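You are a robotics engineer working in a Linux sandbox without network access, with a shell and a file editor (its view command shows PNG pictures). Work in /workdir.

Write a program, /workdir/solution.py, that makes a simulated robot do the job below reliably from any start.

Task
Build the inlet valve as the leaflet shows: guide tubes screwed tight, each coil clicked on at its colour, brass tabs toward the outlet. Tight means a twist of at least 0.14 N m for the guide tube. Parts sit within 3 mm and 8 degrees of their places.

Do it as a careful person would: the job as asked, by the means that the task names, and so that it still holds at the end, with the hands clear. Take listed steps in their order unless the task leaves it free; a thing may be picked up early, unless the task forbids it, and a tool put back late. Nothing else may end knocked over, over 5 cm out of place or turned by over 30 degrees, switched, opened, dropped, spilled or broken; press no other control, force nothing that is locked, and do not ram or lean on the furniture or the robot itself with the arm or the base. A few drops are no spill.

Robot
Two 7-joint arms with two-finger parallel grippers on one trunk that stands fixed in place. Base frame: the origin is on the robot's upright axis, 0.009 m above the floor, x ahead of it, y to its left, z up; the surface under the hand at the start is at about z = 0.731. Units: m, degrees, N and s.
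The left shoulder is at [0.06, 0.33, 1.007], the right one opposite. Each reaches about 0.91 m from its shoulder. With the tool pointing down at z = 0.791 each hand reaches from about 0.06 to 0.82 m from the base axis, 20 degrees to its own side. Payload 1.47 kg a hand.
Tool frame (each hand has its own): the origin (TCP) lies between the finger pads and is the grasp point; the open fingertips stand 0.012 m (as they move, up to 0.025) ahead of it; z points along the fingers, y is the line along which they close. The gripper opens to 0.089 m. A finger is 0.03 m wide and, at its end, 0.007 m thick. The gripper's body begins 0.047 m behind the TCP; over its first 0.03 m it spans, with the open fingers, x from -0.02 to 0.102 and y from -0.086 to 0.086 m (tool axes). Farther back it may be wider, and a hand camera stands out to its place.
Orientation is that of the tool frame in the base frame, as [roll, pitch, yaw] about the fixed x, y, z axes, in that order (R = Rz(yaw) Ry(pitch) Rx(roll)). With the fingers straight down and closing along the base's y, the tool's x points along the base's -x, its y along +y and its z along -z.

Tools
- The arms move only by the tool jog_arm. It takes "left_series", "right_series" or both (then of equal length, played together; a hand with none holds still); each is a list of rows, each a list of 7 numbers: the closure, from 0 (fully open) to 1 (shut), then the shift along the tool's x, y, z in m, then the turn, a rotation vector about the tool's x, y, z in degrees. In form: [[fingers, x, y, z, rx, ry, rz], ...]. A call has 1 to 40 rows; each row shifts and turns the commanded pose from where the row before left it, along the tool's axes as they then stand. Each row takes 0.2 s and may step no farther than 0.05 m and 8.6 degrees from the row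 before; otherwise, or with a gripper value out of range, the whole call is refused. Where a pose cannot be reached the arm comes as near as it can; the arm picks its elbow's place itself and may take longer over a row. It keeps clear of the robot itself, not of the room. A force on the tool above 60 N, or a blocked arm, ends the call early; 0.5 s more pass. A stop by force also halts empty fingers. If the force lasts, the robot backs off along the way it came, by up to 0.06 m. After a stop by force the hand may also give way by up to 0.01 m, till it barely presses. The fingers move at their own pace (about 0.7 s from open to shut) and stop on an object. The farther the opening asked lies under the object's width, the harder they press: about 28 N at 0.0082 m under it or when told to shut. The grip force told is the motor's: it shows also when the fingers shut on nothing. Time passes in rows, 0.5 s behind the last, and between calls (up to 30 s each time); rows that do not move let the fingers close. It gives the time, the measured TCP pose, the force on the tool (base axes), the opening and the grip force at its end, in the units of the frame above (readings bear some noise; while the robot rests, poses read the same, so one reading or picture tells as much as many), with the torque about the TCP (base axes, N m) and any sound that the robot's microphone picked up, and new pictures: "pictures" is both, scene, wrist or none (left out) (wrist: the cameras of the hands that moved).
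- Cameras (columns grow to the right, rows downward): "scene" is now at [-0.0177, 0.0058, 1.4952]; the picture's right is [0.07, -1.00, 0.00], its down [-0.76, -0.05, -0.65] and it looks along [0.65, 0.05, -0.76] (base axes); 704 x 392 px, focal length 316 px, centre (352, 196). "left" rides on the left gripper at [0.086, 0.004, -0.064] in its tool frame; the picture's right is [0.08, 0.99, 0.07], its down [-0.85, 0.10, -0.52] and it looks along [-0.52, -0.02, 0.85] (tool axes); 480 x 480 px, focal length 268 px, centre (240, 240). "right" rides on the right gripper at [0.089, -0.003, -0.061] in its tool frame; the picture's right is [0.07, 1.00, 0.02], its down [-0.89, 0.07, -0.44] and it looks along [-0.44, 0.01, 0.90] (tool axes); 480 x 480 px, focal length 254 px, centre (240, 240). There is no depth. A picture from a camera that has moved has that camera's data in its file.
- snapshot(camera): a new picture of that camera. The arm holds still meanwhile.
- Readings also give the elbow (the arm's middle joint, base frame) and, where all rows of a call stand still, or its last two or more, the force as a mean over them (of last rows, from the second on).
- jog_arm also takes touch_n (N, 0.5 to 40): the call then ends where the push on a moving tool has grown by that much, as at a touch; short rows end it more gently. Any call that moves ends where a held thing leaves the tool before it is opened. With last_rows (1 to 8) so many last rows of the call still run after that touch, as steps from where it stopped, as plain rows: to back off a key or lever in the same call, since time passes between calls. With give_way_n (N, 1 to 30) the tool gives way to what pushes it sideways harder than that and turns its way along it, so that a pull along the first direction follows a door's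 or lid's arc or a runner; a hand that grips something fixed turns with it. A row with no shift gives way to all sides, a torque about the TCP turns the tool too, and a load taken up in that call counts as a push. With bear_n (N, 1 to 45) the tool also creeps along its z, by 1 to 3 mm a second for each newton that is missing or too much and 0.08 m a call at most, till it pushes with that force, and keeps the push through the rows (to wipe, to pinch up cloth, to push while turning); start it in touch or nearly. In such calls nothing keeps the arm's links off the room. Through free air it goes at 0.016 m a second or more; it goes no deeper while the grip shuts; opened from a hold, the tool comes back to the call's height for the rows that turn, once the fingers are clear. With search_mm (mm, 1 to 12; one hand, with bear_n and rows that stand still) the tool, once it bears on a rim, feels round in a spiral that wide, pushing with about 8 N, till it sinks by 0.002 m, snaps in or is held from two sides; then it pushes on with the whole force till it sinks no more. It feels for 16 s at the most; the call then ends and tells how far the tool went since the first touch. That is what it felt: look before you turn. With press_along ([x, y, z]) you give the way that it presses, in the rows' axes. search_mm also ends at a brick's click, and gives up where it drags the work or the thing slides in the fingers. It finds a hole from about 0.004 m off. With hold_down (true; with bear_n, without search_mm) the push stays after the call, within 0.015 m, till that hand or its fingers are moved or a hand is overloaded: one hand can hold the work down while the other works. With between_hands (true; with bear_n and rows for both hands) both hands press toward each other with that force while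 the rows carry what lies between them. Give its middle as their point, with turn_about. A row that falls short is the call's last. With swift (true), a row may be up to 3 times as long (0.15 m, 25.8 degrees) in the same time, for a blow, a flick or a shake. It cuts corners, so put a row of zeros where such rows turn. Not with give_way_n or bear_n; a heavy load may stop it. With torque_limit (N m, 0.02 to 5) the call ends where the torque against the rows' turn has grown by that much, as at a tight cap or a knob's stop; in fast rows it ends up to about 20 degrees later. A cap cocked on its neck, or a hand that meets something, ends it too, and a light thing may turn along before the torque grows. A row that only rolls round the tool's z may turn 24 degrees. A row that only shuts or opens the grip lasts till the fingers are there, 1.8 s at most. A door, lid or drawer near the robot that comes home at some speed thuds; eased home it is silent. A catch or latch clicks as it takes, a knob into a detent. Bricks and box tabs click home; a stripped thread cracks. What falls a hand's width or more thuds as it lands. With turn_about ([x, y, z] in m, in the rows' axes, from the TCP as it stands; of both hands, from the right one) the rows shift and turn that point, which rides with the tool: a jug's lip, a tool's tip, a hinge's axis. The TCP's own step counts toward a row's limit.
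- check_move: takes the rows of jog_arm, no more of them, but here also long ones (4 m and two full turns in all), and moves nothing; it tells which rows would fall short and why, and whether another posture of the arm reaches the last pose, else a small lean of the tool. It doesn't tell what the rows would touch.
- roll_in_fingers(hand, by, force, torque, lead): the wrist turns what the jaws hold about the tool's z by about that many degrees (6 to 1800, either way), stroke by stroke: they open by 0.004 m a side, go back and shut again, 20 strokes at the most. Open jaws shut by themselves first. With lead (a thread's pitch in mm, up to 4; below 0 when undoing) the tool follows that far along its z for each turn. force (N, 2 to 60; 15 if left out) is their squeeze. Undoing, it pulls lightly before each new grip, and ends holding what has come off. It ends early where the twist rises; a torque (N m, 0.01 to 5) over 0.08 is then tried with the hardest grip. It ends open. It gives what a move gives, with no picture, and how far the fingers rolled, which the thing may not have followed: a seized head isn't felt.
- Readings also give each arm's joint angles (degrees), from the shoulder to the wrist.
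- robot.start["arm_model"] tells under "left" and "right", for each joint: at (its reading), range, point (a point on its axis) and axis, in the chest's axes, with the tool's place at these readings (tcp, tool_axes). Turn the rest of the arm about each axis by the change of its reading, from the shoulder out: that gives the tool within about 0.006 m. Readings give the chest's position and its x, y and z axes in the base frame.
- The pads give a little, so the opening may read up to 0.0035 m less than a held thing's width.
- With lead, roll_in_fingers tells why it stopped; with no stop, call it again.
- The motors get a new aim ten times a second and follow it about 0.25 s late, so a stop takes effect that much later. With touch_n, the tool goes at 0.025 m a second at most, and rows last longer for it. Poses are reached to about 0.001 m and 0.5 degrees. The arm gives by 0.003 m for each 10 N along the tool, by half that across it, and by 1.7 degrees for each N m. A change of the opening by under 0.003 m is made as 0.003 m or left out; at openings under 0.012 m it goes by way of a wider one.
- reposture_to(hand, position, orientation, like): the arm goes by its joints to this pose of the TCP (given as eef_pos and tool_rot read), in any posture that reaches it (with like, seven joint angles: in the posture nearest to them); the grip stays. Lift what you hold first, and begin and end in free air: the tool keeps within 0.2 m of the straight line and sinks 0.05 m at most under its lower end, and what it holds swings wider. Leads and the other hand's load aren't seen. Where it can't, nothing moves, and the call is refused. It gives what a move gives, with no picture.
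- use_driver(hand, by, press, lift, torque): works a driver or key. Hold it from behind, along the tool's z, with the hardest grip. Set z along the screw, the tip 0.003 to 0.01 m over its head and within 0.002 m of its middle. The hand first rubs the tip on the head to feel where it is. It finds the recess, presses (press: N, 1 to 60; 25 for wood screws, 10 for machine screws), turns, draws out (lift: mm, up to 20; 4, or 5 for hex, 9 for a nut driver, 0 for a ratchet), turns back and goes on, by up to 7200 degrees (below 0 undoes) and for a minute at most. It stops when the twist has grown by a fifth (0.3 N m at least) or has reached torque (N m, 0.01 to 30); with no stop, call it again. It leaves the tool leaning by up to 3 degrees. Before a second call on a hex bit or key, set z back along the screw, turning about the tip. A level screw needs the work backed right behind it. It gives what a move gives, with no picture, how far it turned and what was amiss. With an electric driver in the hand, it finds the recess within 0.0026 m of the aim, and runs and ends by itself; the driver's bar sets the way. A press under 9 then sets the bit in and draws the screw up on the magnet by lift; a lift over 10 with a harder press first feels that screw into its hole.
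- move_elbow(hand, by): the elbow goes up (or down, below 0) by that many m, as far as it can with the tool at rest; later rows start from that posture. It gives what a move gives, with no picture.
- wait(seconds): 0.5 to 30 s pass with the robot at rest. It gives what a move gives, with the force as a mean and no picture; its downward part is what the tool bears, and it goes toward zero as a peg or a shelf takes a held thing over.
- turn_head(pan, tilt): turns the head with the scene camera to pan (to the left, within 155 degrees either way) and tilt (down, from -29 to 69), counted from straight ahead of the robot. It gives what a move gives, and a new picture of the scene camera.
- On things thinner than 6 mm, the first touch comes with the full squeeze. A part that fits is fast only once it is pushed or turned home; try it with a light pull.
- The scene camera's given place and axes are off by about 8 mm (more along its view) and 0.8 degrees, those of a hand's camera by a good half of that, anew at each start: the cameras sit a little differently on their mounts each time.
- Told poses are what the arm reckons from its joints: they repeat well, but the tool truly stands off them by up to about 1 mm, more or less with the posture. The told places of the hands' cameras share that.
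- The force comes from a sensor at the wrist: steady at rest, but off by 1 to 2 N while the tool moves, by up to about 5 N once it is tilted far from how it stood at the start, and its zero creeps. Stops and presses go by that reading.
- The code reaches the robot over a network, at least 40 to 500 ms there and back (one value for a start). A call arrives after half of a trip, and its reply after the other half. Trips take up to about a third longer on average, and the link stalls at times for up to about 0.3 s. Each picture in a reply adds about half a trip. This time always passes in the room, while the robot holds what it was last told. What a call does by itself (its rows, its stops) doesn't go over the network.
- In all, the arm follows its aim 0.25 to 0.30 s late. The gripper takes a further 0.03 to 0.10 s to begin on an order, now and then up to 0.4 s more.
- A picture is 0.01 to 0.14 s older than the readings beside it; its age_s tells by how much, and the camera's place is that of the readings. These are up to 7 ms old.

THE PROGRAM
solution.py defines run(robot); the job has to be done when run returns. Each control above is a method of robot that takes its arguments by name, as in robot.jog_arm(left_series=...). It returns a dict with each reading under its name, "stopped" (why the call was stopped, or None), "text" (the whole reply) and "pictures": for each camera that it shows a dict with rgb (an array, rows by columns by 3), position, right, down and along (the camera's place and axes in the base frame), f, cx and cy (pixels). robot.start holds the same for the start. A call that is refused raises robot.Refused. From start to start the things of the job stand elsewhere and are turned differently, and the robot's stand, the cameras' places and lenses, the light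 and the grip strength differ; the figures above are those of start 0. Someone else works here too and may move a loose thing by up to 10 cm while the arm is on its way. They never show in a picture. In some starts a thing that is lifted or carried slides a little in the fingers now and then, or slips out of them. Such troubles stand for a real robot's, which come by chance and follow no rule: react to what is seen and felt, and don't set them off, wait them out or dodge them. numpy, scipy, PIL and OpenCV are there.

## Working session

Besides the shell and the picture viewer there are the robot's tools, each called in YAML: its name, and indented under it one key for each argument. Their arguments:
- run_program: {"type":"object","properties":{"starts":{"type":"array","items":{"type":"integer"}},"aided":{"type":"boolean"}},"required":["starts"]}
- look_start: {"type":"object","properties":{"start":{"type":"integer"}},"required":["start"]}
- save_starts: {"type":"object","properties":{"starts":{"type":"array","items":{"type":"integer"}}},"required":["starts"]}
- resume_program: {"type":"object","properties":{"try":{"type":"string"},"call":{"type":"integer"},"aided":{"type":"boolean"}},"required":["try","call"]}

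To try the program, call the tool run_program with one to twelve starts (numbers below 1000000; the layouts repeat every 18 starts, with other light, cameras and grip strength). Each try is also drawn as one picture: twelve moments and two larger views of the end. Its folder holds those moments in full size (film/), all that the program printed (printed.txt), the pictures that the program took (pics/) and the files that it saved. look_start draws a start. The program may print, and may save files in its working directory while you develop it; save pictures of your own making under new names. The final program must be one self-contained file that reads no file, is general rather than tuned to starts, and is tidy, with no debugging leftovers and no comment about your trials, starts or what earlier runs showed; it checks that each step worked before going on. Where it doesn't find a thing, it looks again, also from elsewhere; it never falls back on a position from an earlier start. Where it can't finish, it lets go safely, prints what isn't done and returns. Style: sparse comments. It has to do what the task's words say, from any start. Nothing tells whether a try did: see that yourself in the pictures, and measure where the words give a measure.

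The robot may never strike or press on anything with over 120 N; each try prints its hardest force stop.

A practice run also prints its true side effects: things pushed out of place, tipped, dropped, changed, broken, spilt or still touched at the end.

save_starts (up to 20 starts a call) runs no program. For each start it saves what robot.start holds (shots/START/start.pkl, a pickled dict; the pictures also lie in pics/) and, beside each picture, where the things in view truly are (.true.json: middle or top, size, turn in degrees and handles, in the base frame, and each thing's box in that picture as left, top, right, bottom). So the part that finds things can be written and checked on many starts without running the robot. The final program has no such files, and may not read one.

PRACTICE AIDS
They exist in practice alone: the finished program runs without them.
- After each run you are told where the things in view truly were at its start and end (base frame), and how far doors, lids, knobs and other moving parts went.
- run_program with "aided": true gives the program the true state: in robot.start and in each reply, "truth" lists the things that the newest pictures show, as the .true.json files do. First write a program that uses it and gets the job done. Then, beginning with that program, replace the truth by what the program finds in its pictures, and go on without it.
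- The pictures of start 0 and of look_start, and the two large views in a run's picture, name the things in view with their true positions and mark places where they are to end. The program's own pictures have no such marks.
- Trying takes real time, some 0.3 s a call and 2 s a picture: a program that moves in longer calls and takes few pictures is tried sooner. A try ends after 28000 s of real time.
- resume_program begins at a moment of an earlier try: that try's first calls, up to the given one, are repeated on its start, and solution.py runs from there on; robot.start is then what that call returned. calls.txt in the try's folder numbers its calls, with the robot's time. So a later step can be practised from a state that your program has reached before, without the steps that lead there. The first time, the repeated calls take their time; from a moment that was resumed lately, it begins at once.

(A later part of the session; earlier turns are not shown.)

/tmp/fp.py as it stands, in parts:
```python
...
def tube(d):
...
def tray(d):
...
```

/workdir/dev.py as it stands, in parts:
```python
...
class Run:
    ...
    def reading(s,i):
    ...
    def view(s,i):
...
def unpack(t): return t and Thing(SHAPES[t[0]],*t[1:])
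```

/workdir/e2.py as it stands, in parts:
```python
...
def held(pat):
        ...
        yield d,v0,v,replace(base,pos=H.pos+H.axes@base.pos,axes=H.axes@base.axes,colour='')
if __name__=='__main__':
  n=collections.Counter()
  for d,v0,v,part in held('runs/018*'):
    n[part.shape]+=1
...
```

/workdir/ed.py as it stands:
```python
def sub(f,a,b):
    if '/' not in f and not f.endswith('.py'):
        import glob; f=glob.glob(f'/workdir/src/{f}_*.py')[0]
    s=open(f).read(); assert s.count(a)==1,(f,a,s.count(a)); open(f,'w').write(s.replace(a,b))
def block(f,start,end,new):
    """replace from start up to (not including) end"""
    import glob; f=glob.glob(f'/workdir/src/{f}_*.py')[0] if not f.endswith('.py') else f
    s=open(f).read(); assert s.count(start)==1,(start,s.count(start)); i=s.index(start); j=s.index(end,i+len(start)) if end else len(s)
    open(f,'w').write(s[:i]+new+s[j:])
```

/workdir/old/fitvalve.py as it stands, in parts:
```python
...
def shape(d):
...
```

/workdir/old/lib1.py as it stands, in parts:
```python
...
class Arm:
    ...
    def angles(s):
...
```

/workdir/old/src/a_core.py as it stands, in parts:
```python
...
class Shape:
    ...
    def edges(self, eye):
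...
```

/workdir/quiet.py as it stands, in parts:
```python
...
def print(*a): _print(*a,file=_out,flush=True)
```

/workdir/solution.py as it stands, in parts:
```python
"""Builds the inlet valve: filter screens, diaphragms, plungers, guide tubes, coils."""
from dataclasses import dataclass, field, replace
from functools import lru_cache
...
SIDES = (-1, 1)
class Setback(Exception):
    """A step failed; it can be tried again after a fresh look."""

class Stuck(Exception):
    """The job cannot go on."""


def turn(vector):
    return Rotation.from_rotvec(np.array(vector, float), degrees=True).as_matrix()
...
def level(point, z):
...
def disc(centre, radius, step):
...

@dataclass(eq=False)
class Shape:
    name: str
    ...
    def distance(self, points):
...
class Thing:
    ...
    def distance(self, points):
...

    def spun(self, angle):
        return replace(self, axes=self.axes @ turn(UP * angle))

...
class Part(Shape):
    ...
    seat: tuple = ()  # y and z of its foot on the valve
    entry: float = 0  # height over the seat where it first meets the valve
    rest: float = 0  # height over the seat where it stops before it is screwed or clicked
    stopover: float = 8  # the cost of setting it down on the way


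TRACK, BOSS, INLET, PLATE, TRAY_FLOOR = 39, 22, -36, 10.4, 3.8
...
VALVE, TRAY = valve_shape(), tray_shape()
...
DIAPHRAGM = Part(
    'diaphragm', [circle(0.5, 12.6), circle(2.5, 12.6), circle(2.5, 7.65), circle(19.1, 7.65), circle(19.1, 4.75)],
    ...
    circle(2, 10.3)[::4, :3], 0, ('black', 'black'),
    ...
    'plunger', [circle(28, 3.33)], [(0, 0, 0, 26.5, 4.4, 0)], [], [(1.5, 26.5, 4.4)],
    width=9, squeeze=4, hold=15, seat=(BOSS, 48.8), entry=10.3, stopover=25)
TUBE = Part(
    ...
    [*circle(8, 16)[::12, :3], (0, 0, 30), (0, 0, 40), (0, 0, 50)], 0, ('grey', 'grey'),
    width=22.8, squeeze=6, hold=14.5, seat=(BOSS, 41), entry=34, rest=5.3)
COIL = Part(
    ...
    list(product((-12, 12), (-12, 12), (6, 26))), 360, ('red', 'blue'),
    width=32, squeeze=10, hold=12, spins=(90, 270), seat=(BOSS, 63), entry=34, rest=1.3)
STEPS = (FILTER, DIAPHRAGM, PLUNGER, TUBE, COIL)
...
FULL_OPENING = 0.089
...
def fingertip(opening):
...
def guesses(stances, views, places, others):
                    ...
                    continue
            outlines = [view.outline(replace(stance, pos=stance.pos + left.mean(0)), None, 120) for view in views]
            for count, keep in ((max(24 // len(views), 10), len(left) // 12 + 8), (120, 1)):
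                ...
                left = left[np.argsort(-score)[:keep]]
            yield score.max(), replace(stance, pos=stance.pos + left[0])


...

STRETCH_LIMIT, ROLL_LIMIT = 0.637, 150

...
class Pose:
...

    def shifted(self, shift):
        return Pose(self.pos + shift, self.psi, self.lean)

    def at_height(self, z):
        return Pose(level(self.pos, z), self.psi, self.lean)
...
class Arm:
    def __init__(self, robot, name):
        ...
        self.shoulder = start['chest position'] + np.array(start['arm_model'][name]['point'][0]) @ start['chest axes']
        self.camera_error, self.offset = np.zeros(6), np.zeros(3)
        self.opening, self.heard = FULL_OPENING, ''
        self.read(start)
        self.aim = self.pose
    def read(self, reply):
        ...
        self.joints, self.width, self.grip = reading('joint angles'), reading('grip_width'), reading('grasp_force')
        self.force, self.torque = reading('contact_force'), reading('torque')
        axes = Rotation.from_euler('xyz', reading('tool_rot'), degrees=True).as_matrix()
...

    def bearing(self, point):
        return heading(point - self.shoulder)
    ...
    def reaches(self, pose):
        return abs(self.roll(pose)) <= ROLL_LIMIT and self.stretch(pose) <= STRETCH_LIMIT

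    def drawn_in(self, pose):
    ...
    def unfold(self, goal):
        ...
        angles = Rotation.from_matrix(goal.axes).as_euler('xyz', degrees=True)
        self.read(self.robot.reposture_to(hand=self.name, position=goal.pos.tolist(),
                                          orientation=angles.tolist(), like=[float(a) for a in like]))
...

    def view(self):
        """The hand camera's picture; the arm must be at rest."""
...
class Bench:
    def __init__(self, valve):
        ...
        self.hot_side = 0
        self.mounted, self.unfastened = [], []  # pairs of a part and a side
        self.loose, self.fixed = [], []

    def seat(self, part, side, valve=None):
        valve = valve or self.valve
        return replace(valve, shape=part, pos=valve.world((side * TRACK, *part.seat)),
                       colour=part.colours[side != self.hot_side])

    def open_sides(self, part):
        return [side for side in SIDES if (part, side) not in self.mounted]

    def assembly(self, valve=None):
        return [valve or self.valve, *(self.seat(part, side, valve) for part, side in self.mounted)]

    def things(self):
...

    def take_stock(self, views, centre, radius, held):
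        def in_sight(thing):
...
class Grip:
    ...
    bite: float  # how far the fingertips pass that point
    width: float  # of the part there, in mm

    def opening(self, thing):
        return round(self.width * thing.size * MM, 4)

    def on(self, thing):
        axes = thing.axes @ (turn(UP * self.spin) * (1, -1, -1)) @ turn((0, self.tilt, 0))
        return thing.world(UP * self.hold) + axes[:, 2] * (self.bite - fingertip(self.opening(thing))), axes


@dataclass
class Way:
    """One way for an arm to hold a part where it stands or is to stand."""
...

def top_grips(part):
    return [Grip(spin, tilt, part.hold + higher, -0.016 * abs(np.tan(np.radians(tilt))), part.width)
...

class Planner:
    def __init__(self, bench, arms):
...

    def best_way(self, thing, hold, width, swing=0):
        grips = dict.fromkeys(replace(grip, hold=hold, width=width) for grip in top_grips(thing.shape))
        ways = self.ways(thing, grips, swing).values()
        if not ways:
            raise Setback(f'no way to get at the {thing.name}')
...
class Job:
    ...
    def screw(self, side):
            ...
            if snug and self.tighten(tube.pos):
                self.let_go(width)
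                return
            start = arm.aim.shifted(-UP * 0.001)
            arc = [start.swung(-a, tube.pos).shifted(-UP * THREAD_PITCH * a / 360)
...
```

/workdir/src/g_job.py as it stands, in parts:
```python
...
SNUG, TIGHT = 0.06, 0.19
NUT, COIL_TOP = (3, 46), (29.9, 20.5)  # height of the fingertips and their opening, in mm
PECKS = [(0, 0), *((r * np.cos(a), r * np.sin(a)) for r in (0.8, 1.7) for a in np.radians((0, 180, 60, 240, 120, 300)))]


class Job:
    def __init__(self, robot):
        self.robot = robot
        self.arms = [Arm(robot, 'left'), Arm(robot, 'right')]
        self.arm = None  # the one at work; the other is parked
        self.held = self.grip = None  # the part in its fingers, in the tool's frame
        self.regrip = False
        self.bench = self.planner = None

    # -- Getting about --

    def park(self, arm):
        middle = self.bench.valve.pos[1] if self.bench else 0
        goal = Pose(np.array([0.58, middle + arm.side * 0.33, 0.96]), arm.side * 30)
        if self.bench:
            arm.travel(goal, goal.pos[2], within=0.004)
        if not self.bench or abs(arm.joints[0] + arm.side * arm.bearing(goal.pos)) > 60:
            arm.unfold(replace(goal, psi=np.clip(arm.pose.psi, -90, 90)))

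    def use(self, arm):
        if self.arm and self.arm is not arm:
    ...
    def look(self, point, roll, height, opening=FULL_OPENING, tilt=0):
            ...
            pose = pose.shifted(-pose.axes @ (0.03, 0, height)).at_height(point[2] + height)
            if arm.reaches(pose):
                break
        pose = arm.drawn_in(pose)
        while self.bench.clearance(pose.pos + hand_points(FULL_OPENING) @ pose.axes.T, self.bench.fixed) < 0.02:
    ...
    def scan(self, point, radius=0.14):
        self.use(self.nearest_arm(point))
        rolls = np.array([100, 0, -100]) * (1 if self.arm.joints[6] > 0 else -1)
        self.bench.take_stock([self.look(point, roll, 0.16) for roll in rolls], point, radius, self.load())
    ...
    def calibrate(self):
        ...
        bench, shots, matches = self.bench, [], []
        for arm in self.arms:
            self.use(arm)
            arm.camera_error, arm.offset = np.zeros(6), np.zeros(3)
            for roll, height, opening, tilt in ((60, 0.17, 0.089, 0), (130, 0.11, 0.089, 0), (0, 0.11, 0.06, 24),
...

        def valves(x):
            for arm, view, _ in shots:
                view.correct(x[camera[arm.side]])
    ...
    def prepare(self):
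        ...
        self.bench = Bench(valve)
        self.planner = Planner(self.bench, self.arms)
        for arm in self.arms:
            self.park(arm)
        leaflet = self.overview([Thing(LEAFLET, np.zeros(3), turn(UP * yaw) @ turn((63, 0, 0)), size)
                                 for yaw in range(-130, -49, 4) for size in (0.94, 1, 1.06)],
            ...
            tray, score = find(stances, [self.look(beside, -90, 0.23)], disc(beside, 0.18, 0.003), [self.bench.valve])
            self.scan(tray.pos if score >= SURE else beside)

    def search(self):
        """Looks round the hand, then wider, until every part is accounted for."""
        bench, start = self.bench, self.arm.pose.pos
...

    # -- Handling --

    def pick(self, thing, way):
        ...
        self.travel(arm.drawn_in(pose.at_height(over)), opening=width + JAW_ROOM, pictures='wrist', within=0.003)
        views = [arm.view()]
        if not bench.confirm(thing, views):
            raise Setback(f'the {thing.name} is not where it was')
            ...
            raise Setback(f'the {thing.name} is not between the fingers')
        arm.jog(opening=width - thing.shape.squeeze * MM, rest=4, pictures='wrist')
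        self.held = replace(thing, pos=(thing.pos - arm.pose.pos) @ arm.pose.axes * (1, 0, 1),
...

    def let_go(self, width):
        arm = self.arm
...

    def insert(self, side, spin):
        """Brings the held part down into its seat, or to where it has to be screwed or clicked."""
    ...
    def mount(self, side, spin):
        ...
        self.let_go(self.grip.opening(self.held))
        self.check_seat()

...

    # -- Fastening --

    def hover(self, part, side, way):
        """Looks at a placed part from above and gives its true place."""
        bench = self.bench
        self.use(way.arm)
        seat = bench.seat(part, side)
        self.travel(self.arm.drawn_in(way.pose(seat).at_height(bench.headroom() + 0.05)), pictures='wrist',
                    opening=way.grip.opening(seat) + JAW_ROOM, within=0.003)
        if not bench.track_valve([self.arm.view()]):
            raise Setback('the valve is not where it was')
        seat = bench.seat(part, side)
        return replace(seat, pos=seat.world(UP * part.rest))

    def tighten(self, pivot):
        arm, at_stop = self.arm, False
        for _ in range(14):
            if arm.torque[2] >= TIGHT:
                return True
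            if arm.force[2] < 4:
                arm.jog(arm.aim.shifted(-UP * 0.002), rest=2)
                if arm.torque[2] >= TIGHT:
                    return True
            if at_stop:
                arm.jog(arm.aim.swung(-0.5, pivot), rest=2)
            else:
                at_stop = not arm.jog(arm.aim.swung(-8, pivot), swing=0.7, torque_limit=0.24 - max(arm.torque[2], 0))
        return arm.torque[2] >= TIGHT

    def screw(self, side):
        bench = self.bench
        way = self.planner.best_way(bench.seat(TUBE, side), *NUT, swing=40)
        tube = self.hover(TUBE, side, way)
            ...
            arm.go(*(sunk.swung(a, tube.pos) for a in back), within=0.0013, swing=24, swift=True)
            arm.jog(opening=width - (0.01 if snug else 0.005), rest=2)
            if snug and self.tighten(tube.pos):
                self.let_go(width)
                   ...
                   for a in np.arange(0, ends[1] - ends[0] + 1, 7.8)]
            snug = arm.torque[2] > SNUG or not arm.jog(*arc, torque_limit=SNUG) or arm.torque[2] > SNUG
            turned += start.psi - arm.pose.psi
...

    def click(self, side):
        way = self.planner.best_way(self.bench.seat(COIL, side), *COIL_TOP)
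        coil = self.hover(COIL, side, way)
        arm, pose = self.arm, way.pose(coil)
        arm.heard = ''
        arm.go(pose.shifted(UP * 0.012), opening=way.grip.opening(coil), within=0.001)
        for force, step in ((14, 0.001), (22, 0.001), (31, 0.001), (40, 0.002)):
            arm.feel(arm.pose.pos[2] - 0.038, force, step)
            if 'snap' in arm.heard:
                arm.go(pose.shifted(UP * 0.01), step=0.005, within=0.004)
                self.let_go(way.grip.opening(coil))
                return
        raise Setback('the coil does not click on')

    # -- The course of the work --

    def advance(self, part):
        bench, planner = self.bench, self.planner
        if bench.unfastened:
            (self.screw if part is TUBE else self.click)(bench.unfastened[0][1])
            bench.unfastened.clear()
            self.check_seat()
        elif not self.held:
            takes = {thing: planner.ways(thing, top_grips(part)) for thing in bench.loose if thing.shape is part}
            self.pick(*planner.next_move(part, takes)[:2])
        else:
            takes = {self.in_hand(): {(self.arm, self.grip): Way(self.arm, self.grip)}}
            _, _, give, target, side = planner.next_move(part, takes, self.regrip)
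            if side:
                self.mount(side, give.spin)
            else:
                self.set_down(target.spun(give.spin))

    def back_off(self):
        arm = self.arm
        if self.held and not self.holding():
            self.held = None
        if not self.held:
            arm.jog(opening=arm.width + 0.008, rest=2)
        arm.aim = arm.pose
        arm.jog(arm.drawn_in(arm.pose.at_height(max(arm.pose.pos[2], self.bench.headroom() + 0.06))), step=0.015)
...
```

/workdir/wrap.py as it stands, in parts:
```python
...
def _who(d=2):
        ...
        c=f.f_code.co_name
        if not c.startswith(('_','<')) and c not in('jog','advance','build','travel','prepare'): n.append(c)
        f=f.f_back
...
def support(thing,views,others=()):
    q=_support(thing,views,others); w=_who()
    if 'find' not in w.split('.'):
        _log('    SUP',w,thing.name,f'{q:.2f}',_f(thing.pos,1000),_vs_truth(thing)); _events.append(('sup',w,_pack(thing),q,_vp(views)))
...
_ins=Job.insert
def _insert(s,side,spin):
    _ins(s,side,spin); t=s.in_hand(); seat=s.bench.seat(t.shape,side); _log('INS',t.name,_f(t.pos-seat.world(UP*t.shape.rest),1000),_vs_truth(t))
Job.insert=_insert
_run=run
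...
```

```bash
cd /workdir && cat > e4.py <<'E'
from dev import *
import collections
def seats(pat):
  for d in sorted(glob.glob(pat)):
    r=Run(d); mounted=[]
    for k,w,t,q,V in r.events:
        if k!='sup' or 'check_seat' not in w: continue
        t=unpack(t)
        if t.shape is VALVE: valve=t; continue
        side=int(np.sign(valve.local(t.pos)[0]))
        if (t.shape,side) not in mounted: mounted.append((t.shape,side))
        b=Bench(valve); b.hot_side=-1; b.mounted=list(mounted)
        *others,seat=b.assembly()
        if w.startswith('mount'): seat=replace(seat,pos=seat.world(UP*seat.shape.rest))
        yield d,w,r.view(V[0][0]),seat,others
if __name__=='__main__':
  out=collections.defaultdict(list)
  for d,w,v,seat,others in seats('runs/018*'):
    z=fit(seat,[v],others,(0.3,0.3,3,0,0,5,0)); xy=fit(seat,[v],others,(2,2,0,0,0,5,0))
    out[w.split('.')[0]+' '+seat.shape.name].append(((z.pos-seat.pos)[2]*1000,support(z,[v],others),apart(xy.pos,seat.pos)*1000,support(xy,[v],others),abs(turn_vector(xy.axes@seat.axes.T)[2])))
  for k,a in out.items(): a=np.array(a); print(k.ljust(20),len(a),'mean',a.mean(0),'min',a.min(0),'max',a.max(0))
E
python e4.py | cut -c1-200
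```

```text
mount filter screen  22 mean [0.46 0.54 0.49 0.53 0.8 ] min [-0.46  0.49  0.36  0.49  0.02] max [1.39 0.6  0.82 0.58 3.46]
mount diaphragm      20 mean [0.07 0.6  0.47 0.6  0.  ] min [-1.03  0.56  0.06  0.56  0.  ] max [0.97 0.65 0.82 0.65 0.01]
mount plunger        15 mean [0.86 0.42 0.82 0.42 0.  ] min [-1.03  0.34  0.18  0.35  0.  ] max [1.95 0.5  1.39 0.5  0.  ]
mount guide tube     10 mean [-1.29  0.57  0.48  0.54  0.08] min [-1.99  0.52  0.01  0.46  0.01] max [0.04 0.62 1.39 0.6  0.11]
check_seat guide tube 10 mean [-0.12  0.56  0.05  0.56  0.03] min [-0.37  0.5   0.01  0.49  0.01] max [0.49 0.61 0.09 0.61 0.04]
mount coil           9 mean [0.34 0.67 0.37 0.67 0.2 ] min [0.13 0.62 0.21 0.61 0.04] max [0.64 0.7  0.5  0.7  0.35]
check_seat coil      8 mean [0.38 0.64 0.14 0.64 0.27] min [-0.07  0.54  0.06  0.53  0.01] max [0.68 0.69 0.25 0.69 0.67]
```

```bash
cd /workdir && grep -h "^INS" runs/018*/out.txt | awk '{n=$2" "$3; sub(/ \[.*/,"",n); s=$0; sub(/^[^[]*\[/,"",s); sub(/\].*/,"",s); split(s,a," "); z[n]=z[n]" "a[3]} END{for(k in z) print k":"z[k]}' | cut -c1-200; grep -n "mount.insert.feel\|SETBACK\|^INS" runs/018_start125/out.txt | sed 's/ j \[[^]]*\]//;s/stopped in.*/stop/' | cut -c1-130 | sed -n 12,30p; grep -c "mount.insert.feel" runs/018*/out.txt | sed 's/.*start//;s/.out.txt//' | tr '\n' ' '; grep -c "^INS" runs/018*/out.txt | sed 's/.*start//;s/.out.txt//' | tr '\n' ' '
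```

```text
red coil: 0.3 0.2 0.9 0.2 0.3
black diaphragm: 0.1 -0.1 0.5 0.2 0.7 0.3 0.4 0.0 0.4 -0.0 0.2 0.4 1.1 0.1 0.5 1.0 0.4 0.4 0.6 1.1
blue coil: 0.3 0.3 0.1 0.2
plunger: -0.2 -0.1 0.3 0.2 -0.1 -0.2 -0.6 1.0 -0.6 0.1 -0.8 0.4 0.0 0.2 0.5
green filter: 0.5 0.6 -0.0 0.6 0.9 0.5 0.5 -0.1 0.5 0.0 -0.8 0.6 0.0 0.6 -0.6 0.0 0.6 0.6 -1.0 0.1 0.5 0.1
grey guide: -0.7 -1.0 -0.8 -1.1 0.6 -0.6 -0.1 -0.5 0.6 0.5
204:101 r mount.insert.feel 414.4 [615.9 30.4 828.1] F [-0.1 0.1 0.4] Tz -0.01 w 9.1 19.3 stop
205:INS plunger [0.4 0.2 0.5] dT [0.3 0.5 -0.8] Ttilt 1
229:113 l mount.insert.feel 455.8 [552.1 81.5 826.0] F [2.4 -1.7 -0.7] Tz 0.03 w 23.2 16.2 stop
230:114 l mount.insert.feel 457.8 [552.2 81.5 825.9] F [0.7 -0.2 0.3] Tz 0.01 w 23.2 16.4 stop
234:118 l mount.insert.feel 465.7 [551.0 80.1 856.5] F [0.2 0.1 -12.2] Tz 0.02 w 23.2 16.2 stop
237:121 l mount.insert.feel 471.5 [551.0 81.4 856.3] F [0.6 0.4 -11.7] Tz 0.03 w 23.2 16.4 stop
240:124 l mount.insert.feel 477.4 [551.2 81.8 855.1] F [0.5 -0.1 -11.6] Tz 0.03 w 23.2 16.4 stop
243:127 l mount.insert.feel 483.5 [549.7 80.9 855.3] F [0.5 -0.6 -11.7] Tz -0.01 w 23.2 16.1 stop
248:132 l mount.insert.feel 492.7 [551.1 83.0 855.4] F [0.5 0.3 -11.7] Tz 0.03 w 23.2 16.0 stop
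252:136 l mount.insert.feel 500.0 [551.0 81.5 856.4] F [0.1 -0.3 -11.8] Tz 0.04 w 23.2 16.3 stop
255:139 l mount.insert.feel 506.5 [552.3 80.1 851.9] F [0.1 -1.2 -11.5] Tz 0.04 w 23.2 15.5 stop
257:141 l mount.insert.feel 510.5 [549.4 81.0 856.9] F [0.3 -0.7 -12.1] Tz 0.01 w 23.2 15.3 stop
259:143 l mount.insert.feel 514.7 [552.8 81.8 855.5] F [0.0 0.3 -10.8] Tz 0.03 w 23.2 15.3 stop
261:SETBACK mount.insert.go stop
362:193 r mount.insert.feel 738.7 [536.1 84.9 862.3] F [-0.5 0.5 0.3] Tz 0.0 w 24.0 16.3 stop
366:197 r mount.insert.feel 747.0 [537.8 85.9 860.8] F [-0.4 0.6 -0.1] Tz 0.01 w 24.0 16.1 stop
372:203 r mount.insert.feel 758.6 [535.4 84.3 860.7] F [-0.2 0.8 -0.2] Tz 0.0 w 24.0 16.4 stop
374:205 r mount.insert.feel 762.7 [536.6 86.3 860.6] F [-1.7 -2.3 0.3] Tz 0.0 w 24.0 16.9 stop
379:210 r mount.insert.feel 771.9 [535.8 84.8 860.7] F [0.4 3.5 -0.8] Tz -0.01 w 24.0 16.3 stop
108:11 109:10 111:14 112:50 114:5 115:6 116:5 117:3 121:32 123:4 124:0 125:31 108:10 109:10 111:10 112:10 114:5 115:5 116:5 117:3 121:9 123:3 124:0 125:6 
```

```bash
cd /workdir && cp -r src src_v18 && cat > e5.py <<'E'
from e2 import *
for d,v0,v,part in held('runs/018*1[12][12]'):
    if part.shape is COIL and v.call in (285,356,405,261,313) and not d.endswith('111'):
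        D=np.arange(-1,15,0.25); o=[]
        for w in (-UP,v.hand.axes[:,2]):
            S=np.array([support(replace(part,pos=part.pos+w*x*MM),[v]) for x in D]); o.append(f'{D[S.argmax()]:.1f} {S.max():.2f}')
        p=fit(replace(part,pos=part.pos+w*D[S.argmax()]*MM),[v],(),(2,0.3,2,0,5,0,0),axes=v.hand.axes)
        print(d[-3:],v.call,'down in tool',-v.hand.axes[2],o,(p.pos-part.pos)@v.hand.axes*1000,turn_vector(p.axes@part.axes.T)@v.hand.axes,round(support(p,[v]),2))
E
python e5.py | cut -c1-200
```

```text
112 285 down in tool [-0.01 -0.    1.  ] ['4.2 0.56', '4.2 0.56'] [-1.27 -0.42  5.05] [-0.   -0.67 -0.  ] 0.65
112 356 down in tool [0. 0. 1.] ['12.5 0.53', '12.5 0.53'] [-1.63 -0.03 13.24] [ 0.   -1.54 -0.  ] 0.63
112 405 down in tool [ 0.   -0.01  1.  ] ['2.8 0.57', '2.8 0.57'] [-0.08  0.16  2.7 ] [-0.   -0.62 -0.  ] 0.63
121 261 down in tool [-0.11  0.01  0.99] ['4.0 0.57', '3.8 0.56'] [-1.2  -0.01  4.37] [ 0.   -1.08 -0.  ] 0.61
121 313 down in tool [-0.1  -0.    0.99] ['4.8 0.53', '4.0 0.54'] [-0.83  0.36  4.29] [ 0.   -1.23 -0.  ] 0.68
```

```bash
cd /workdir && python - <<'E'
from ed import *
sub('a','''class Stuck(Exception):
    """The job cannot go on."""


''','')
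sub('a','''    def spun(self, angle):''','''    def shifted(self, shift):
        return replace(self, pos=self.pos + shift)

    def spun(self, angle):''')
sub('c','view.outline(replace(stance, pos=stance.pos + left.mean(0)), None, 120)','view.outline(stance.shifted(left.mean(0)), None, 120)')
sub('c','replace(stance, pos=stance.pos + left[0])','stance.shifted(left[0])')
sub('b',"""    stopover: float = 8  # the cost of setting it down on the way
""","""    stopover: float = 8  # the cost of setting it down on the way
    contrast: float = 1  # how well its edges show
""")
sub('b',"entry=10.3, stopover=25)","entry=10.3, stopover=25, contrast=0.6)")

# arms
sub('d',"STRETCH_LIMIT, ROLL_LIMIT = 0.637, 150","STRETCH_LIMIT, ROLL_LIMIT, CROSSING_LIMIT = 0.637, 150, 0.16")
sub('d',"""        self.opening, self.heard = FULL_OPENING, ''
""","""        self.opening, self.heard, self.zero = FULL_OPENING, '', np.zeros((2, 3))
""")
sub('d',"self.force, self.torque = reading('contact_force'), reading('torque')","self.force, self.torque = [reading('contact_force'), reading('torque')] - self.zero")
sub('d','''    def bearing(self, point):''','''    def tare(self):
        self.zero = self.zero + [self.force, self.torque]

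    def twist(self, pivot):
        return (self.torque + np.cross(self.pose.pos - pivot, self.force))[2]

    def bearing(self, point):''')
sub('d',"""        return abs(self.roll(pose)) <= ROLL_LIMIT and self.stretch(pose) <= STRETCH_LIMIT
""","""        return (abs(self.roll(pose)) <= ROLL_LIMIT and self.stretch(pose) <= STRETCH_LIMIT
                and self.side * pose.pos[1] >= -CROSSING_LIMIT)
""")
block('d',"        self.read(self.robot.reposture_to(","    def view(self)","""        with suppress(self.robot.Refused):
            self.read(self.robot.reposture_to(hand=self.name, position=goal.pos.tolist(),
                                              orientation=angles.tolist(), like=[float(a) for a in like]))
            self.aim = self.pose

""")
sub('a',"from dataclasses import","from contextlib import suppress\nfrom dataclasses import")

# bench
block('e',"    def seat(self, part, side, valve=None):","    def open_sides","""    def seat(self, part, side, valve=None):
        valve, (y, z) = valve or self.valve, part.seat
        z += part.rest * ((part, side) not in self.fastened)
        return replace(valve, shape=part, pos=valve.world((side * TRACK, y, z)),
                       colour=part.colours[side != self.hot_side])

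    def to_do(self):
        return [(part, side) for part, side in product(STEPS, SIDES)
                if (part, side) not in (self.fastened if part.rest else self.mounted)]

""")
sub('e',"self.mounted, self.unfastened = [], []  # pairs of a part and a side","self.mounted, self.fastened = [], []  # pairs of a part and a side")
block('e',"    def take_stock(self",None,'''    def sits(self, part, side, views):
        seat = self.seat(part, side)
        others = [thing for thing in self.assembly() if norm(thing.pos - seat.pos) > 0]
        seen = fit(seat, views, others, (2, 2, 0.5, 0, 0, 5, 0))
        return (support(seen, views, others) > 0.42 * part.contrast and norm(seen.pos - seat.pos) < 0.0026
                and norm(turn_vector(seen.axes.T @ seat.axes)) < 6)

    def review_seat(self, part, side, views):
        """Notes a part that sits in that open seat, or lies askew on it."""
        if self.sits(part, side, views):
            self.mounted.append((part, side))
            return
        seat = self.seat(part, side)
        leans = [np.zeros(3), *(turn(UP * yaw) @ (tilt, 0, 0) for tilt in (10, 22) for yaw in range(0, 360, 45))]
        stances = [replace(upright, axes=turn(lean) @ upright.axes)
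                   for upright in headings(seat.shifted(-seat.pos), 15) for lean in leans]
        places = np.vstack([disc(seat.world(UP * z), 0.006, 0.0013) for z in np.arange(0, part.entry + 2, 1.5)])
        thing, score = find(stances, views, places, (), (3, 3, 3, 8, 8, 8, 0))
        if thing and support(thing, views, self.assembly()) >= SURE:
            self.loose.append(thing)

    def take_stock(self, views, centre, radius, held):
        def in_sight(thing):
            others = self.around(thing.pos, 0.1, thing)
            return sum(view.shows(thing.world(thing.shape.edges[:, :3]), others).mean() for view in views) > 1.3

        for thing in list(filter(in_sight, self.loose)):
            self.confirm(thing, views)
        if apart(self.valve.pos, centre) < radius and (self.track_valve(views) or self.refind_valve(views)):
            for part, side in self.to_do()[:2]:
                wanted = self.seat(part, side).name in [thing.name for thing in self.missing(held)]
                if wanted and part is self.to_do()[0][0] and side in self.open_sides(part):
                    self.review_seat(part, side, views)
        absent = set()
        for model in self.missing(held):
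            if model.name in absent:
                continue
            others = self.around(centre, radius + 0.1)
            if model.shape is TRAY:
                stances, places = headings(model, 2), disc(level(centre, self.table), radius, 0.003)
            else:
                stances, places = headings(model, 10), self.on_floor(disc(centre, radius, 0.0013))
            for other in others:
                if model.shape is TRAY and other.shape in (TRAY, VALVE):
                    places = places[apart(places, other.pos) > 0.15]
                elif TRAY not in (model.shape, other.shape):
                    places = places[other.distance(places + UP * 0.006) > 0.004]
            thing, score = find(stances, views, places, others) if len(places) else (None, 0)
            if score >= SURE:
                self.loose.append(thing)
            else:
                absent.add(model.name)
''')

# planner
block('f',"    width: float  # of the part there, in mm","@dataclass\nclass Way","""    width: float  # of the part there, in mm
    aside: float = 0  # how far their middle lies off that point, toward the camera

    def opening(self, thing):
        return round(self.width * thing.size * MM, 4)

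    def on(self, thing):
        axes = thing.axes @ (turn(UP * self.spin) * (1, -1, -1)) @ turn((0, self.tilt, 0))
        return thing.world(UP * self.hold) + axes @ (self.aside, 0, self.bite - fingertip(self.opening(thing))), axes


""")
block('f',"    def best_way(self","        if not ways:","""    def best_way(self, thing, grips, swing=0):
        ways = self.ways(thing, grips, swing).values()
""")
block('f',"def top_grips(part):","class Planner:",'''def top_grip(spin, tilt, hold, width):
    return Grip(spin, tilt, hold, -0.016 * abs(np.tan(np.radians(tilt))), width)


def top_grips(part):
    return [top_grip(spin, tilt, part.hold + higher, part.width)
            for spin, tilt, higher in product(part.spins, TILTS, (0, 3)) if abs(tilt) + 4 * higher <= 24]


NUT_GRIPS = [top_grip(0, tilt, 3, 46) for tilt in TILTS]
COIL_PUSHES = [Grip(spin, tilt, COIL.height, 0, 20.5, 0.014 * np.sign(tilt)) for spin, tilt in product(COIL.spins, TILTS)]


''')

# job
sub('g',"NUT, COIL_TOP = (3, 46), (29.9, 20.5)  # height of the fingertips and their opening, in mm\n","CLICK_FORCE = 48\n")
block('g',"PECKS = ","\n\nclass Job","PECKS = ((0, 0), (0, 0), (1, 0), (-1, 0), (0, 1), (0, -1))\n")
block('g',"    def park(self, arm):","    def use(self","""    def park(self, arm):
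        arm.travel(arm.home, arm.home.pos[2], within=0.004)
        if abs(arm.joints[0] + arm.side * arm.bearing(arm.home.pos)) > 60:
            arm.unfold(arm.home)

""")
sub('d',"""        self.camera_error, self.offset = np.zeros(6), np.zeros(3)
""","""        self.home = Pose(np.array([0.54, self.side * 0.38, 0.96]), self.side * 15)
        self.camera_error, self.offset = np.zeros(6), np.zeros(3)
""")
sub('g',"""            if arm.reaches(pose):
                break
        pose = arm.drawn_in(pose)""","""            if arm.stretch(pose) <= STRETCH_LIMIT:
                break
        pose = arm.drawn_in(pose)""")
sub('g',"""        valves(x)
        for arm in self.arms:""","""        if min(support(valve, [view]) for view, valve, _ in valves(x)) < SURE:
            raise Setback('the views of the valve do not agree')
        for arm in self.arms:""")
sub('g',"""        for arm in self.arms:
            self.park(arm)
        valve = self.overview(""","""        self.arm = None
        for arm in self.arms:
            if abs(arm.pose.psi) > 150:
                arm.unfold(replace(arm.home, psi=np.sign(arm.pose.psi) * 90))
            self.park(arm)
        valve = self.overview(""")
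sub('g',"""        self.planner = Planner(self.bench, self.arms)
        for arm in self.arms:
            self.park(arm)
""","""        self.planner = Planner(self.bench, self.arms)
""")
sub('g',"""            self.scan(tray.pos if score >= SURE else beside)
""","""            self.scan(tray.pos if score >= SURE else beside)
        self.ready = True
        self.search(STEPS)
""")
sub('g',"        self.regrip = False\n        self.bench","        self.ready = self.regrip = False\n        self.bench")
block('g',"    def search(self):","    # -- Handling --",'''    def search(self, parts):
        """Looks ever farther from the hand until these parts are accounted for."""
        bench, start = self.bench, self.arm.pose.pos
        points = [bench.valve.pos + (x, y, 0) for x in (0.02, -0.17) for y in (-0.36, -0.18, 0, 0.18, 0.36)]
        for point in sorted(points, key=lambda point: apart(point, start)):
            if any(thing.shape in parts for thing in bench.missing(self.load())):
                self.scan(point)

''')
sub('g',"""        self.use(self.nearest_arm(point))
""","""        self.use(self.arm if self.held else self.nearest_arm(point))
""")
sub('g',"""        views = [arm.view()]
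        if not bench.confirm(thing, views):""","""        if not bench.confirm(thing, [arm.view()]):""")
block('g',"        arm.jog(opening=width - thing.shape.squeeze * MM","    def let_go(self",'''        arm.jog(opening=width - thing.shape.squeeze * MM, rest=4)
        self.held = replace(thing, pos=(thing.pos - arm.pose.pos) @ arm.pose.axes * (1, 0, 1),
                            axes=way.pose(thing).axes.T @ thing.spun(way.spin).axes)
        self.grip, self.regrip = way.grip, False
        bench.loose.remove(thing)
        if not (self.holding() and arm.jog(arm.aim.shifted(UP * 0.04), step=0.01) and self.holding()):
            raise Setback(f'the {thing.name} is not in the fingers')

    def holding(self):
        width = self.grip.opening(self.held)
        return self.arm.grip > 2 and 0.45 * width < self.arm.width < width + 0.002

    def check_hand(self, view):
        """Makes sure of the held part, and follows it if it has slid down the fingers."""
        if not self.holding():
            raise Setback(f'the {self.held.name} is not in the fingers')
        part, axes = replace(self.in_hand(), colour=''), self.arm.pose.axes
        if part.shape is DIAPHRAGM:
            part.axes = axes * (1, self.arm.width / self.grip.opening(part), 1) @ axes.T @ part.axes
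        slide = max(np.arange(-1, 16, 0.5) * MM, key=lambda slide: support(part.shifted(axes[:, 2] * slide), [view]))
        if slide > 0.0012:
            self.held = self.held.shifted((0, 0, slide))

''')
block('g',"    def insert(self, side, spin):","    # -- Fastening --",'''    def insert(self, side, spin, peck):
        """Lowers the held part into its seat; True if it went all the way."""
        arm, bench, part = self.arm, self.bench, self.held.shape
        entry = part.entry * bench.valve.size * MM
        above = arm.drawn_in(self.carrying_to(bench.seat(part, side).spun(spin)).shifted(UP * (entry + 0.03)))
        self.travel(above, pictures='wrist', within=0.003)
        view = arm.view()
        self.check_hand(view)
        if not bench.track_valve([view], self.load()):
            raise Setback('the valve is not where it was')
        seat = bench.seat(part, side).spun(spin).shifted(turn(UP * above.psi) @ (*peck, 0) * MM)
        pose = self.carrying_to(seat)
        arm.go(pose.shifted(UP * (entry + 0.012)), pose.shifted(UP * (entry + 0.003)), within=0.002, step=0.01)
        self.centre(seat.pos)
        for force in (2.5, 6):
            met = arm.feel(pose.pos[2] - 0.003 - force * MM, force, step=0.0013)
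            short = arm.pose.pos[2] - pose.pos[2]
            if met and short < (0.0035 if part is TUBE else 0.0018):
                return True
            if not met or short > entry - 0.0025:
                break
        return arm.feel(arm.pose.pos[2] + 0.012, 3) and part.rest > 0

    def mount(self, side, spin):
        bench, part, self.arm.heard = self.bench, self.held.shape, ''
        if not any(self.insert(side, spin, peck) for peck in PECKS):
            self.regrip = True
            raise Setback(f'the {self.held.name} does not go into its seat')
        self.let_go(self.grip.opening(self.held))
        if part is COIL and 'snap' in self.arm.heard:
            bench.fastened.append((part, side))
        else:
            self.check_seat(part, side)
        bench.mounted.append((part, side))

    def check_seat(self, part, side):
        views = [self.arm.view()]
        if not (self.bench.track_valve(views, [self.bench.seat(part, side)]) and self.bench.sits(part, side, views)):
            raise Setback(f'the {part.name} does not sit right')

''')
block('g',"    def hover(self, part, side, way):","    def screw(self",'''    def hover(self, part, side, way):
        """Looks at a placed part from above and gives its true place."""
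        bench = self.bench
        self.use(way.arm)
        seat = bench.seat(part, side)
        self.travel(self.arm.drawn_in(way.pose(seat).at_height(bench.headroom() + 0.05)), pictures='wrist',
                    opening=way.grip.opening(seat) + JAW_ROOM, within=0.003)
        if not bench.track_valve([self.arm.view()]):
            raise Setback('the valve is not where it was')
        return bench.seat(part, side)

    def tighten(self, pivot):
        arm, at_stop = self.arm, False
        for _ in range(14):
            if arm.force[2] < 4:
                arm.jog(arm.aim.shifted(-UP * 0.002), rest=2)
            if arm.twist(pivot) >= TIGHT:
                return True
            if at_stop:
                arm.jog(arm.aim.swung(-0.5, pivot), rest=2)
            else:
                limit = TIGHT + 0.05 - max(arm.twist(pivot), 0)
                at_stop = not arm.jog(arm.aim.swung(-8, pivot), swing=0.7, torque_limit=limit)
            if arm.twist(pivot) >= TIGHT:
                return True
        return False

''')
sub('g',"bench.seat(TUBE, side), *NUT, swing=40)","bench.seat(TUBE, side), NUT_GRIPS, swing=40)")
sub('g',"""            arm.jog(opening=width - (0.01 if snug else 0.005), rest=2)
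""","""            arm.tare()
            arm.jog(opening=width - (0.01 if snug else 0.005), rest=2)
""")
sub('g',"snug = arm.torque[2] > SNUG or not arm.jog(*arc, torque_limit=SNUG) or arm.torque[2] > SNUG","snug = arm.twist(tube.pos) > SNUG or not arm.jog(*arc, torque_limit=SNUG) or arm.twist(tube.pos) > SNUG")
block('g',"    def click(self, side):",None,'''    def click(self, side):
        way = self.planner.best_way(self.bench.seat(COIL, side), COIL_PUSHES)
        coil = self.hover(COIL, side, way)
        arm, pose = self.arm, way.pose(coil)
        arm.heard = ''
        arm.go(pose.shifted(UP * 0.012), opening=way.grip.opening(coil), within=0.001)
        arm.tare()
        arm.jog(arm.aim.shifted(-UP * 0.009), step=0.003)
        for _ in range(24):
            if ('snap' in arm.heard or arm.force[2] > CLICK_FORCE or arm.pose.pos[2] < pose.pos[2] - 0.006
                    or not arm.jog(arm.aim.shifted(-UP * 0.003), step=0.0011, rest=2)):
                break
        arm.go(pose.shifted(UP * 0.01), step=0.005, within=0.004)
        self.let_go(way.grip.opening(coil))
        if 'snap' not in arm.heard:
            raise Setback('the coil does not click on')

    def fasten(self, part, side):
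        (self.screw if part is TUBE else self.click)(side)
        self.bench.fastened.append((part, side))
        try:
            self.check_seat(part, side)
        except Setback:
            if part is TUBE:
                self.bench.fastened.pop()
            raise

    # -- The course of the work --

    def advance(self):
        bench, planner = self.bench, self.planner
        part = bench.to_do()[0][0]
        placed = [pair for pair in bench.to_do() if pair in bench.mounted]
        if self.held:
            takes = {self.in_hand(): {(self.arm, self.grip): Way(self.arm, self.grip)}}
            _, _, give, target, side = planner.next_move(part, takes, self.regrip)
            if side:
                self.mount(side, give.spin)
            else:
                self.set_down(target.spun(give.spin))
        elif placed:
            self.fasten(*placed[0])
        else:
            self.search([part])
            takes = {thing: planner.ways(thing, top_grips(part)) for thing in bench.loose if thing.shape is part}
            self.pick(*planner.next_move(part, takes)[:2])

    def back_off(self):
        """Rises clear of the work, with the part if it is safely held and free."""
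        arm = self.arm
        arm.aim = arm.pose
        if self.held and (not self.holding() or arm.feel(arm.pose.pos[2] + 0.01, 4)):
            self.held = None
        if not self.held and arm.grip > 2:
            arm.jog(opening=arm.width + 0.006, rest=2)
        arm.jog(arm.drawn_in(arm.pose.at_height(max(arm.pose.pos[2], self.bench.headroom() + 0.06))), step=0.015)

    def recover(self):
        if self.arm:
            self.back_off()
        if self.ready:
            self.scan(self.arm.pose.pos)
        else:
            self.prepare()

    def work(self):
        """Goes on until the job is done or keeps failing at one step."""
        failures = []
        while True:
            try:
                self.recover()
                while self.bench.to_do():
                    self.advance()
                return
            except (Setback, self.robot.Refused) as trouble:
                failures.append(self.ready and len(self.bench.to_do()))
                if failures.count(failures[-1]) >= PATIENCE:
                    print(f'Giving up: {trouble}.')
                    return

    def finish(self):
        with suppress(Setback, self.robot.Refused):
            if self.arm:
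                self.back_off()
            if self.held:
                self.set_down(replace(self.in_hand(), pos=self.planner.free_spots()[0]))
        with suppress(Setback, self.robot.Refused):
            self.use(None)
        if not self.ready:
            print('Not done: the whole valve.')
            return
        for part, side in self.bench.to_do():
            print(f"Not done: the {part.name} on the {'HOT' if side == self.bench.hot_side else 'COLD'} side.")


def run(robot):
    job = Job(robot)
    job.work()
    job.finish()
''')
sub('g',"CLICK_FORCE = 48\n","CLICK_FORCE = 48\nPATIENCE = 6\n")
sub('b',"seat=(BOSS, 41), entry=34, rest=5.3","seat=(BOSS, 41), entry=29.5, rest=4.8")
sub('b',"seat=(BOSS, 63), entry=34, rest=1.3","seat=(BOSS, 63), entry=33, rest=1.3")
sub('b',"""    entry: float = 0  # height over the seat where it first meets the valve
    rest: float = 0  # height over the seat where it stops before it is screwed or clicked
""","""    rest: float = 0  # how much higher it stands until it is screwed or clicked
    entry: float = 0  # how far it goes down after it first meets the valve
""")
sub('g',"(0.0035 if part is TUBE else 0.0018)","(0.004 if part is TUBE else 0.0018)")
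block('wrap.py',"def _insert(s,side,spin):","Job.insert=","""def _insert(s,side,spin,peck):
    ok=_ins(s,side,spin,peck); t=s.in_hand(); seat=s.bench.seat(t.shape,side); _log('INS' if ok else 'PECK',t.name,_f(t.pos-seat.pos,1000),_vs_truth(t)); return ok
_ch=Job.check_hand
def _check_hand(s,view):
    z=s.held.pos[2]; _ch(s,view); t=s.in_hand(); _events.append(('hand',_who(),_pack(t),0,_vp([view]))); _log('SLID' if s.held.pos[2]!=z else '    HAND',t.name,round((s.held.pos[2]-z)*1000,1),_vs_truth(t))
Job.check_hand=_check_hand
_fin=Job.finish
def _finish(s):
    _fin(s); _log('END',[(p.name,d) for p,d in s.bench.to_do()])
Job.finish=_finish
""")
sub('wrap.py',"""    q=_support(thing,views,others); w=_who()
    if 'find' not in w.split('.'):""","""    q=_support(thing,views,others); w=_who()
    if 'find' not in w.split('.') and 'check_hand' not in w:""")
sub('wrap.py',"('jog','advance','build','travel','prepare')","('jog','advance','work','travel','prepare','fasten','mount')")
E
cat src/*.py wrap.py > solution.py && python -m pyflakes solution.py 2>&1 | head; python t2.py | cut -c1-150 | grep -c FAIL; sed -n '/def prepare/,/def search/p' src/g_job.py; python - <<'E'
from dev import *
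class R: pass
for s in range(18):
    r=R(); r.start=pickle.load(open(f'shots/{s}/start.pkl','rb'))
    print([(round(a.pose.psi),round(a.joints[0])) for a in (Arm(r,'left'),Arm(r,'right'))],end=' ')
E
```

```text
python3.13: No module named pyflakes
0
    def prepare(self):
        self.arm = None
        for arm in self.arms:
            if abs(arm.pose.psi) > 150:
                arm.unfold(replace(arm.home, psi=np.sign(arm.pose.psi) * 90))
            self.park(arm)
        valve = self.overview(headings(Thing(VALVE, np.zeros(3)), 6), disc(BENCH_MIDDLE, 0.35, 0.005))
        if not valve:
            raise Setback('the valve is not in sight')
        self.bench = Bench(valve)
        self.planner = Planner(self.bench, self.arms)
        leaflet = self.overview([Thing(LEAFLET, np.zeros(3), turn(UP * yaw) @ turn((63, 0, 0)), size)
                                 for yaw in range(-130, -49, 4) for size in (0.94, 1, 1.06)],
                                disc(valve.pos + (0.25, 0, 0), 0.25, 0.008))
        self.bench.fixed = [leaflet] if leaflet else []
        self.calibrate()
        for arm in reversed(self.arms):
            self.use(arm)
            beside = self.bench.valve.pos + (0, arm.side * 0.27, 0)
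            stances = headings(Thing(TRAY, np.zeros(3), size=self.bench.valve.size), 2)
            tray, score = find(stances, [self.look(beside, -90, 0.23)], disc(beside, 0.18, 0.003), [self.bench.valve])
            self.scan(tray.pos if score >= SURE else beside)
        self.ready = True
        self.search(STEPS)

    def search(self, parts):
[(-180, 72), (180, 66)] [(-180, 51), (180, 74)] [(-180, 50), (180, 58)] [(-180, 36), (180, 71)] [(180, -41), (180, 85)] [(180, -43), (180, 87)] [(-180, 76), (180, 34)] [(-180, 49), (180, 96)] [(-180, 73), (180, 45)] [(-180, 74), (-180, -48)] [(180, -38), (180, 43)] [(180, -55), (180, 87)] [(-180, 48), (180, 91)] [(-180, 50), (180, 64)] [(180, -42), (180, 112)] [(180, -44), (180, 65)] [(-180, 96), (180, 4)] [(-180, 50), (180, 82)] 
```

```bash
cd /workdir && python - <<'E'
from ed import *
block('g',"        if part is COIL and 'snap' in self.arm.heard:","    # -- Fastening --",'''        if part is COIL and 'snap' in self.arm.heard:
            bench.mounted.append((part, side))
            bench.fastened.append((part, side))
        else:
            self.check_off(bench.mounted, part, side)

    def check_off(self, record, part, side):
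        """Enters the step in that record if the picture bears it out."""
        views = [self.arm.view()]
        record.append((part, side))
        if not (self.bench.track_valve(views) and self.bench.sits(part, side, views)):
            record.pop()
            raise Setback(f'the {part.name} does not sit right')

''')
block('g',"\n    def fasten(self","    # -- The course","        self.bench.fastened.append((COIL, side))\n\n")
sub('g',"""                self.let_go(width)
                return""","""                self.let_go(width)
                self.check_off(bench.fastened, TUBE, side)
                return""")
sub('g',"            self.fasten(*placed[0])","            (self.screw if part is TUBE else self.click)(placed[0])")
sub('g',"placed = [pair for pair in bench.to_do() if pair in bench.mounted]","placed = [side for side in SIDES if (part, side) in bench.mounted and (part, side) in bench.to_do()]")
E
cat src/*.py wrap.py > solution.py && python -c "import solution" && cat > res.py <<'E'
"""res.py RUN.. : one short line per run"""
import sys,glob,re
for d in sorted(sum([glob.glob(f'/workdir/runs/{int(a):03d}_*') for a in sys.argv[1:]],[])):
    L=open(d+'/out.txt').read().split('\n'); call=0; t=0; o=[]
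    for l in L:
        m=re.match(r'(\d+) [lr] \S+ ([\d.]+)',l)
        if m: call,t=m.groups()
        if m and 'out of reach' in l: o.append(f'{call}:reach')
        if l.startswith(('SETBACK','SLID','PECK','REFUSED','Traceback','END')): o.append(f"{call}:"+re.sub(r'stopped in row \d+ \(\w+ hand\): |SETBACK | dT.*|; the comm.*','',l)[:70])
    print(d.split('/')[-1],t,' | '.join(o)[:520])
E
```

```text
(no output)
```

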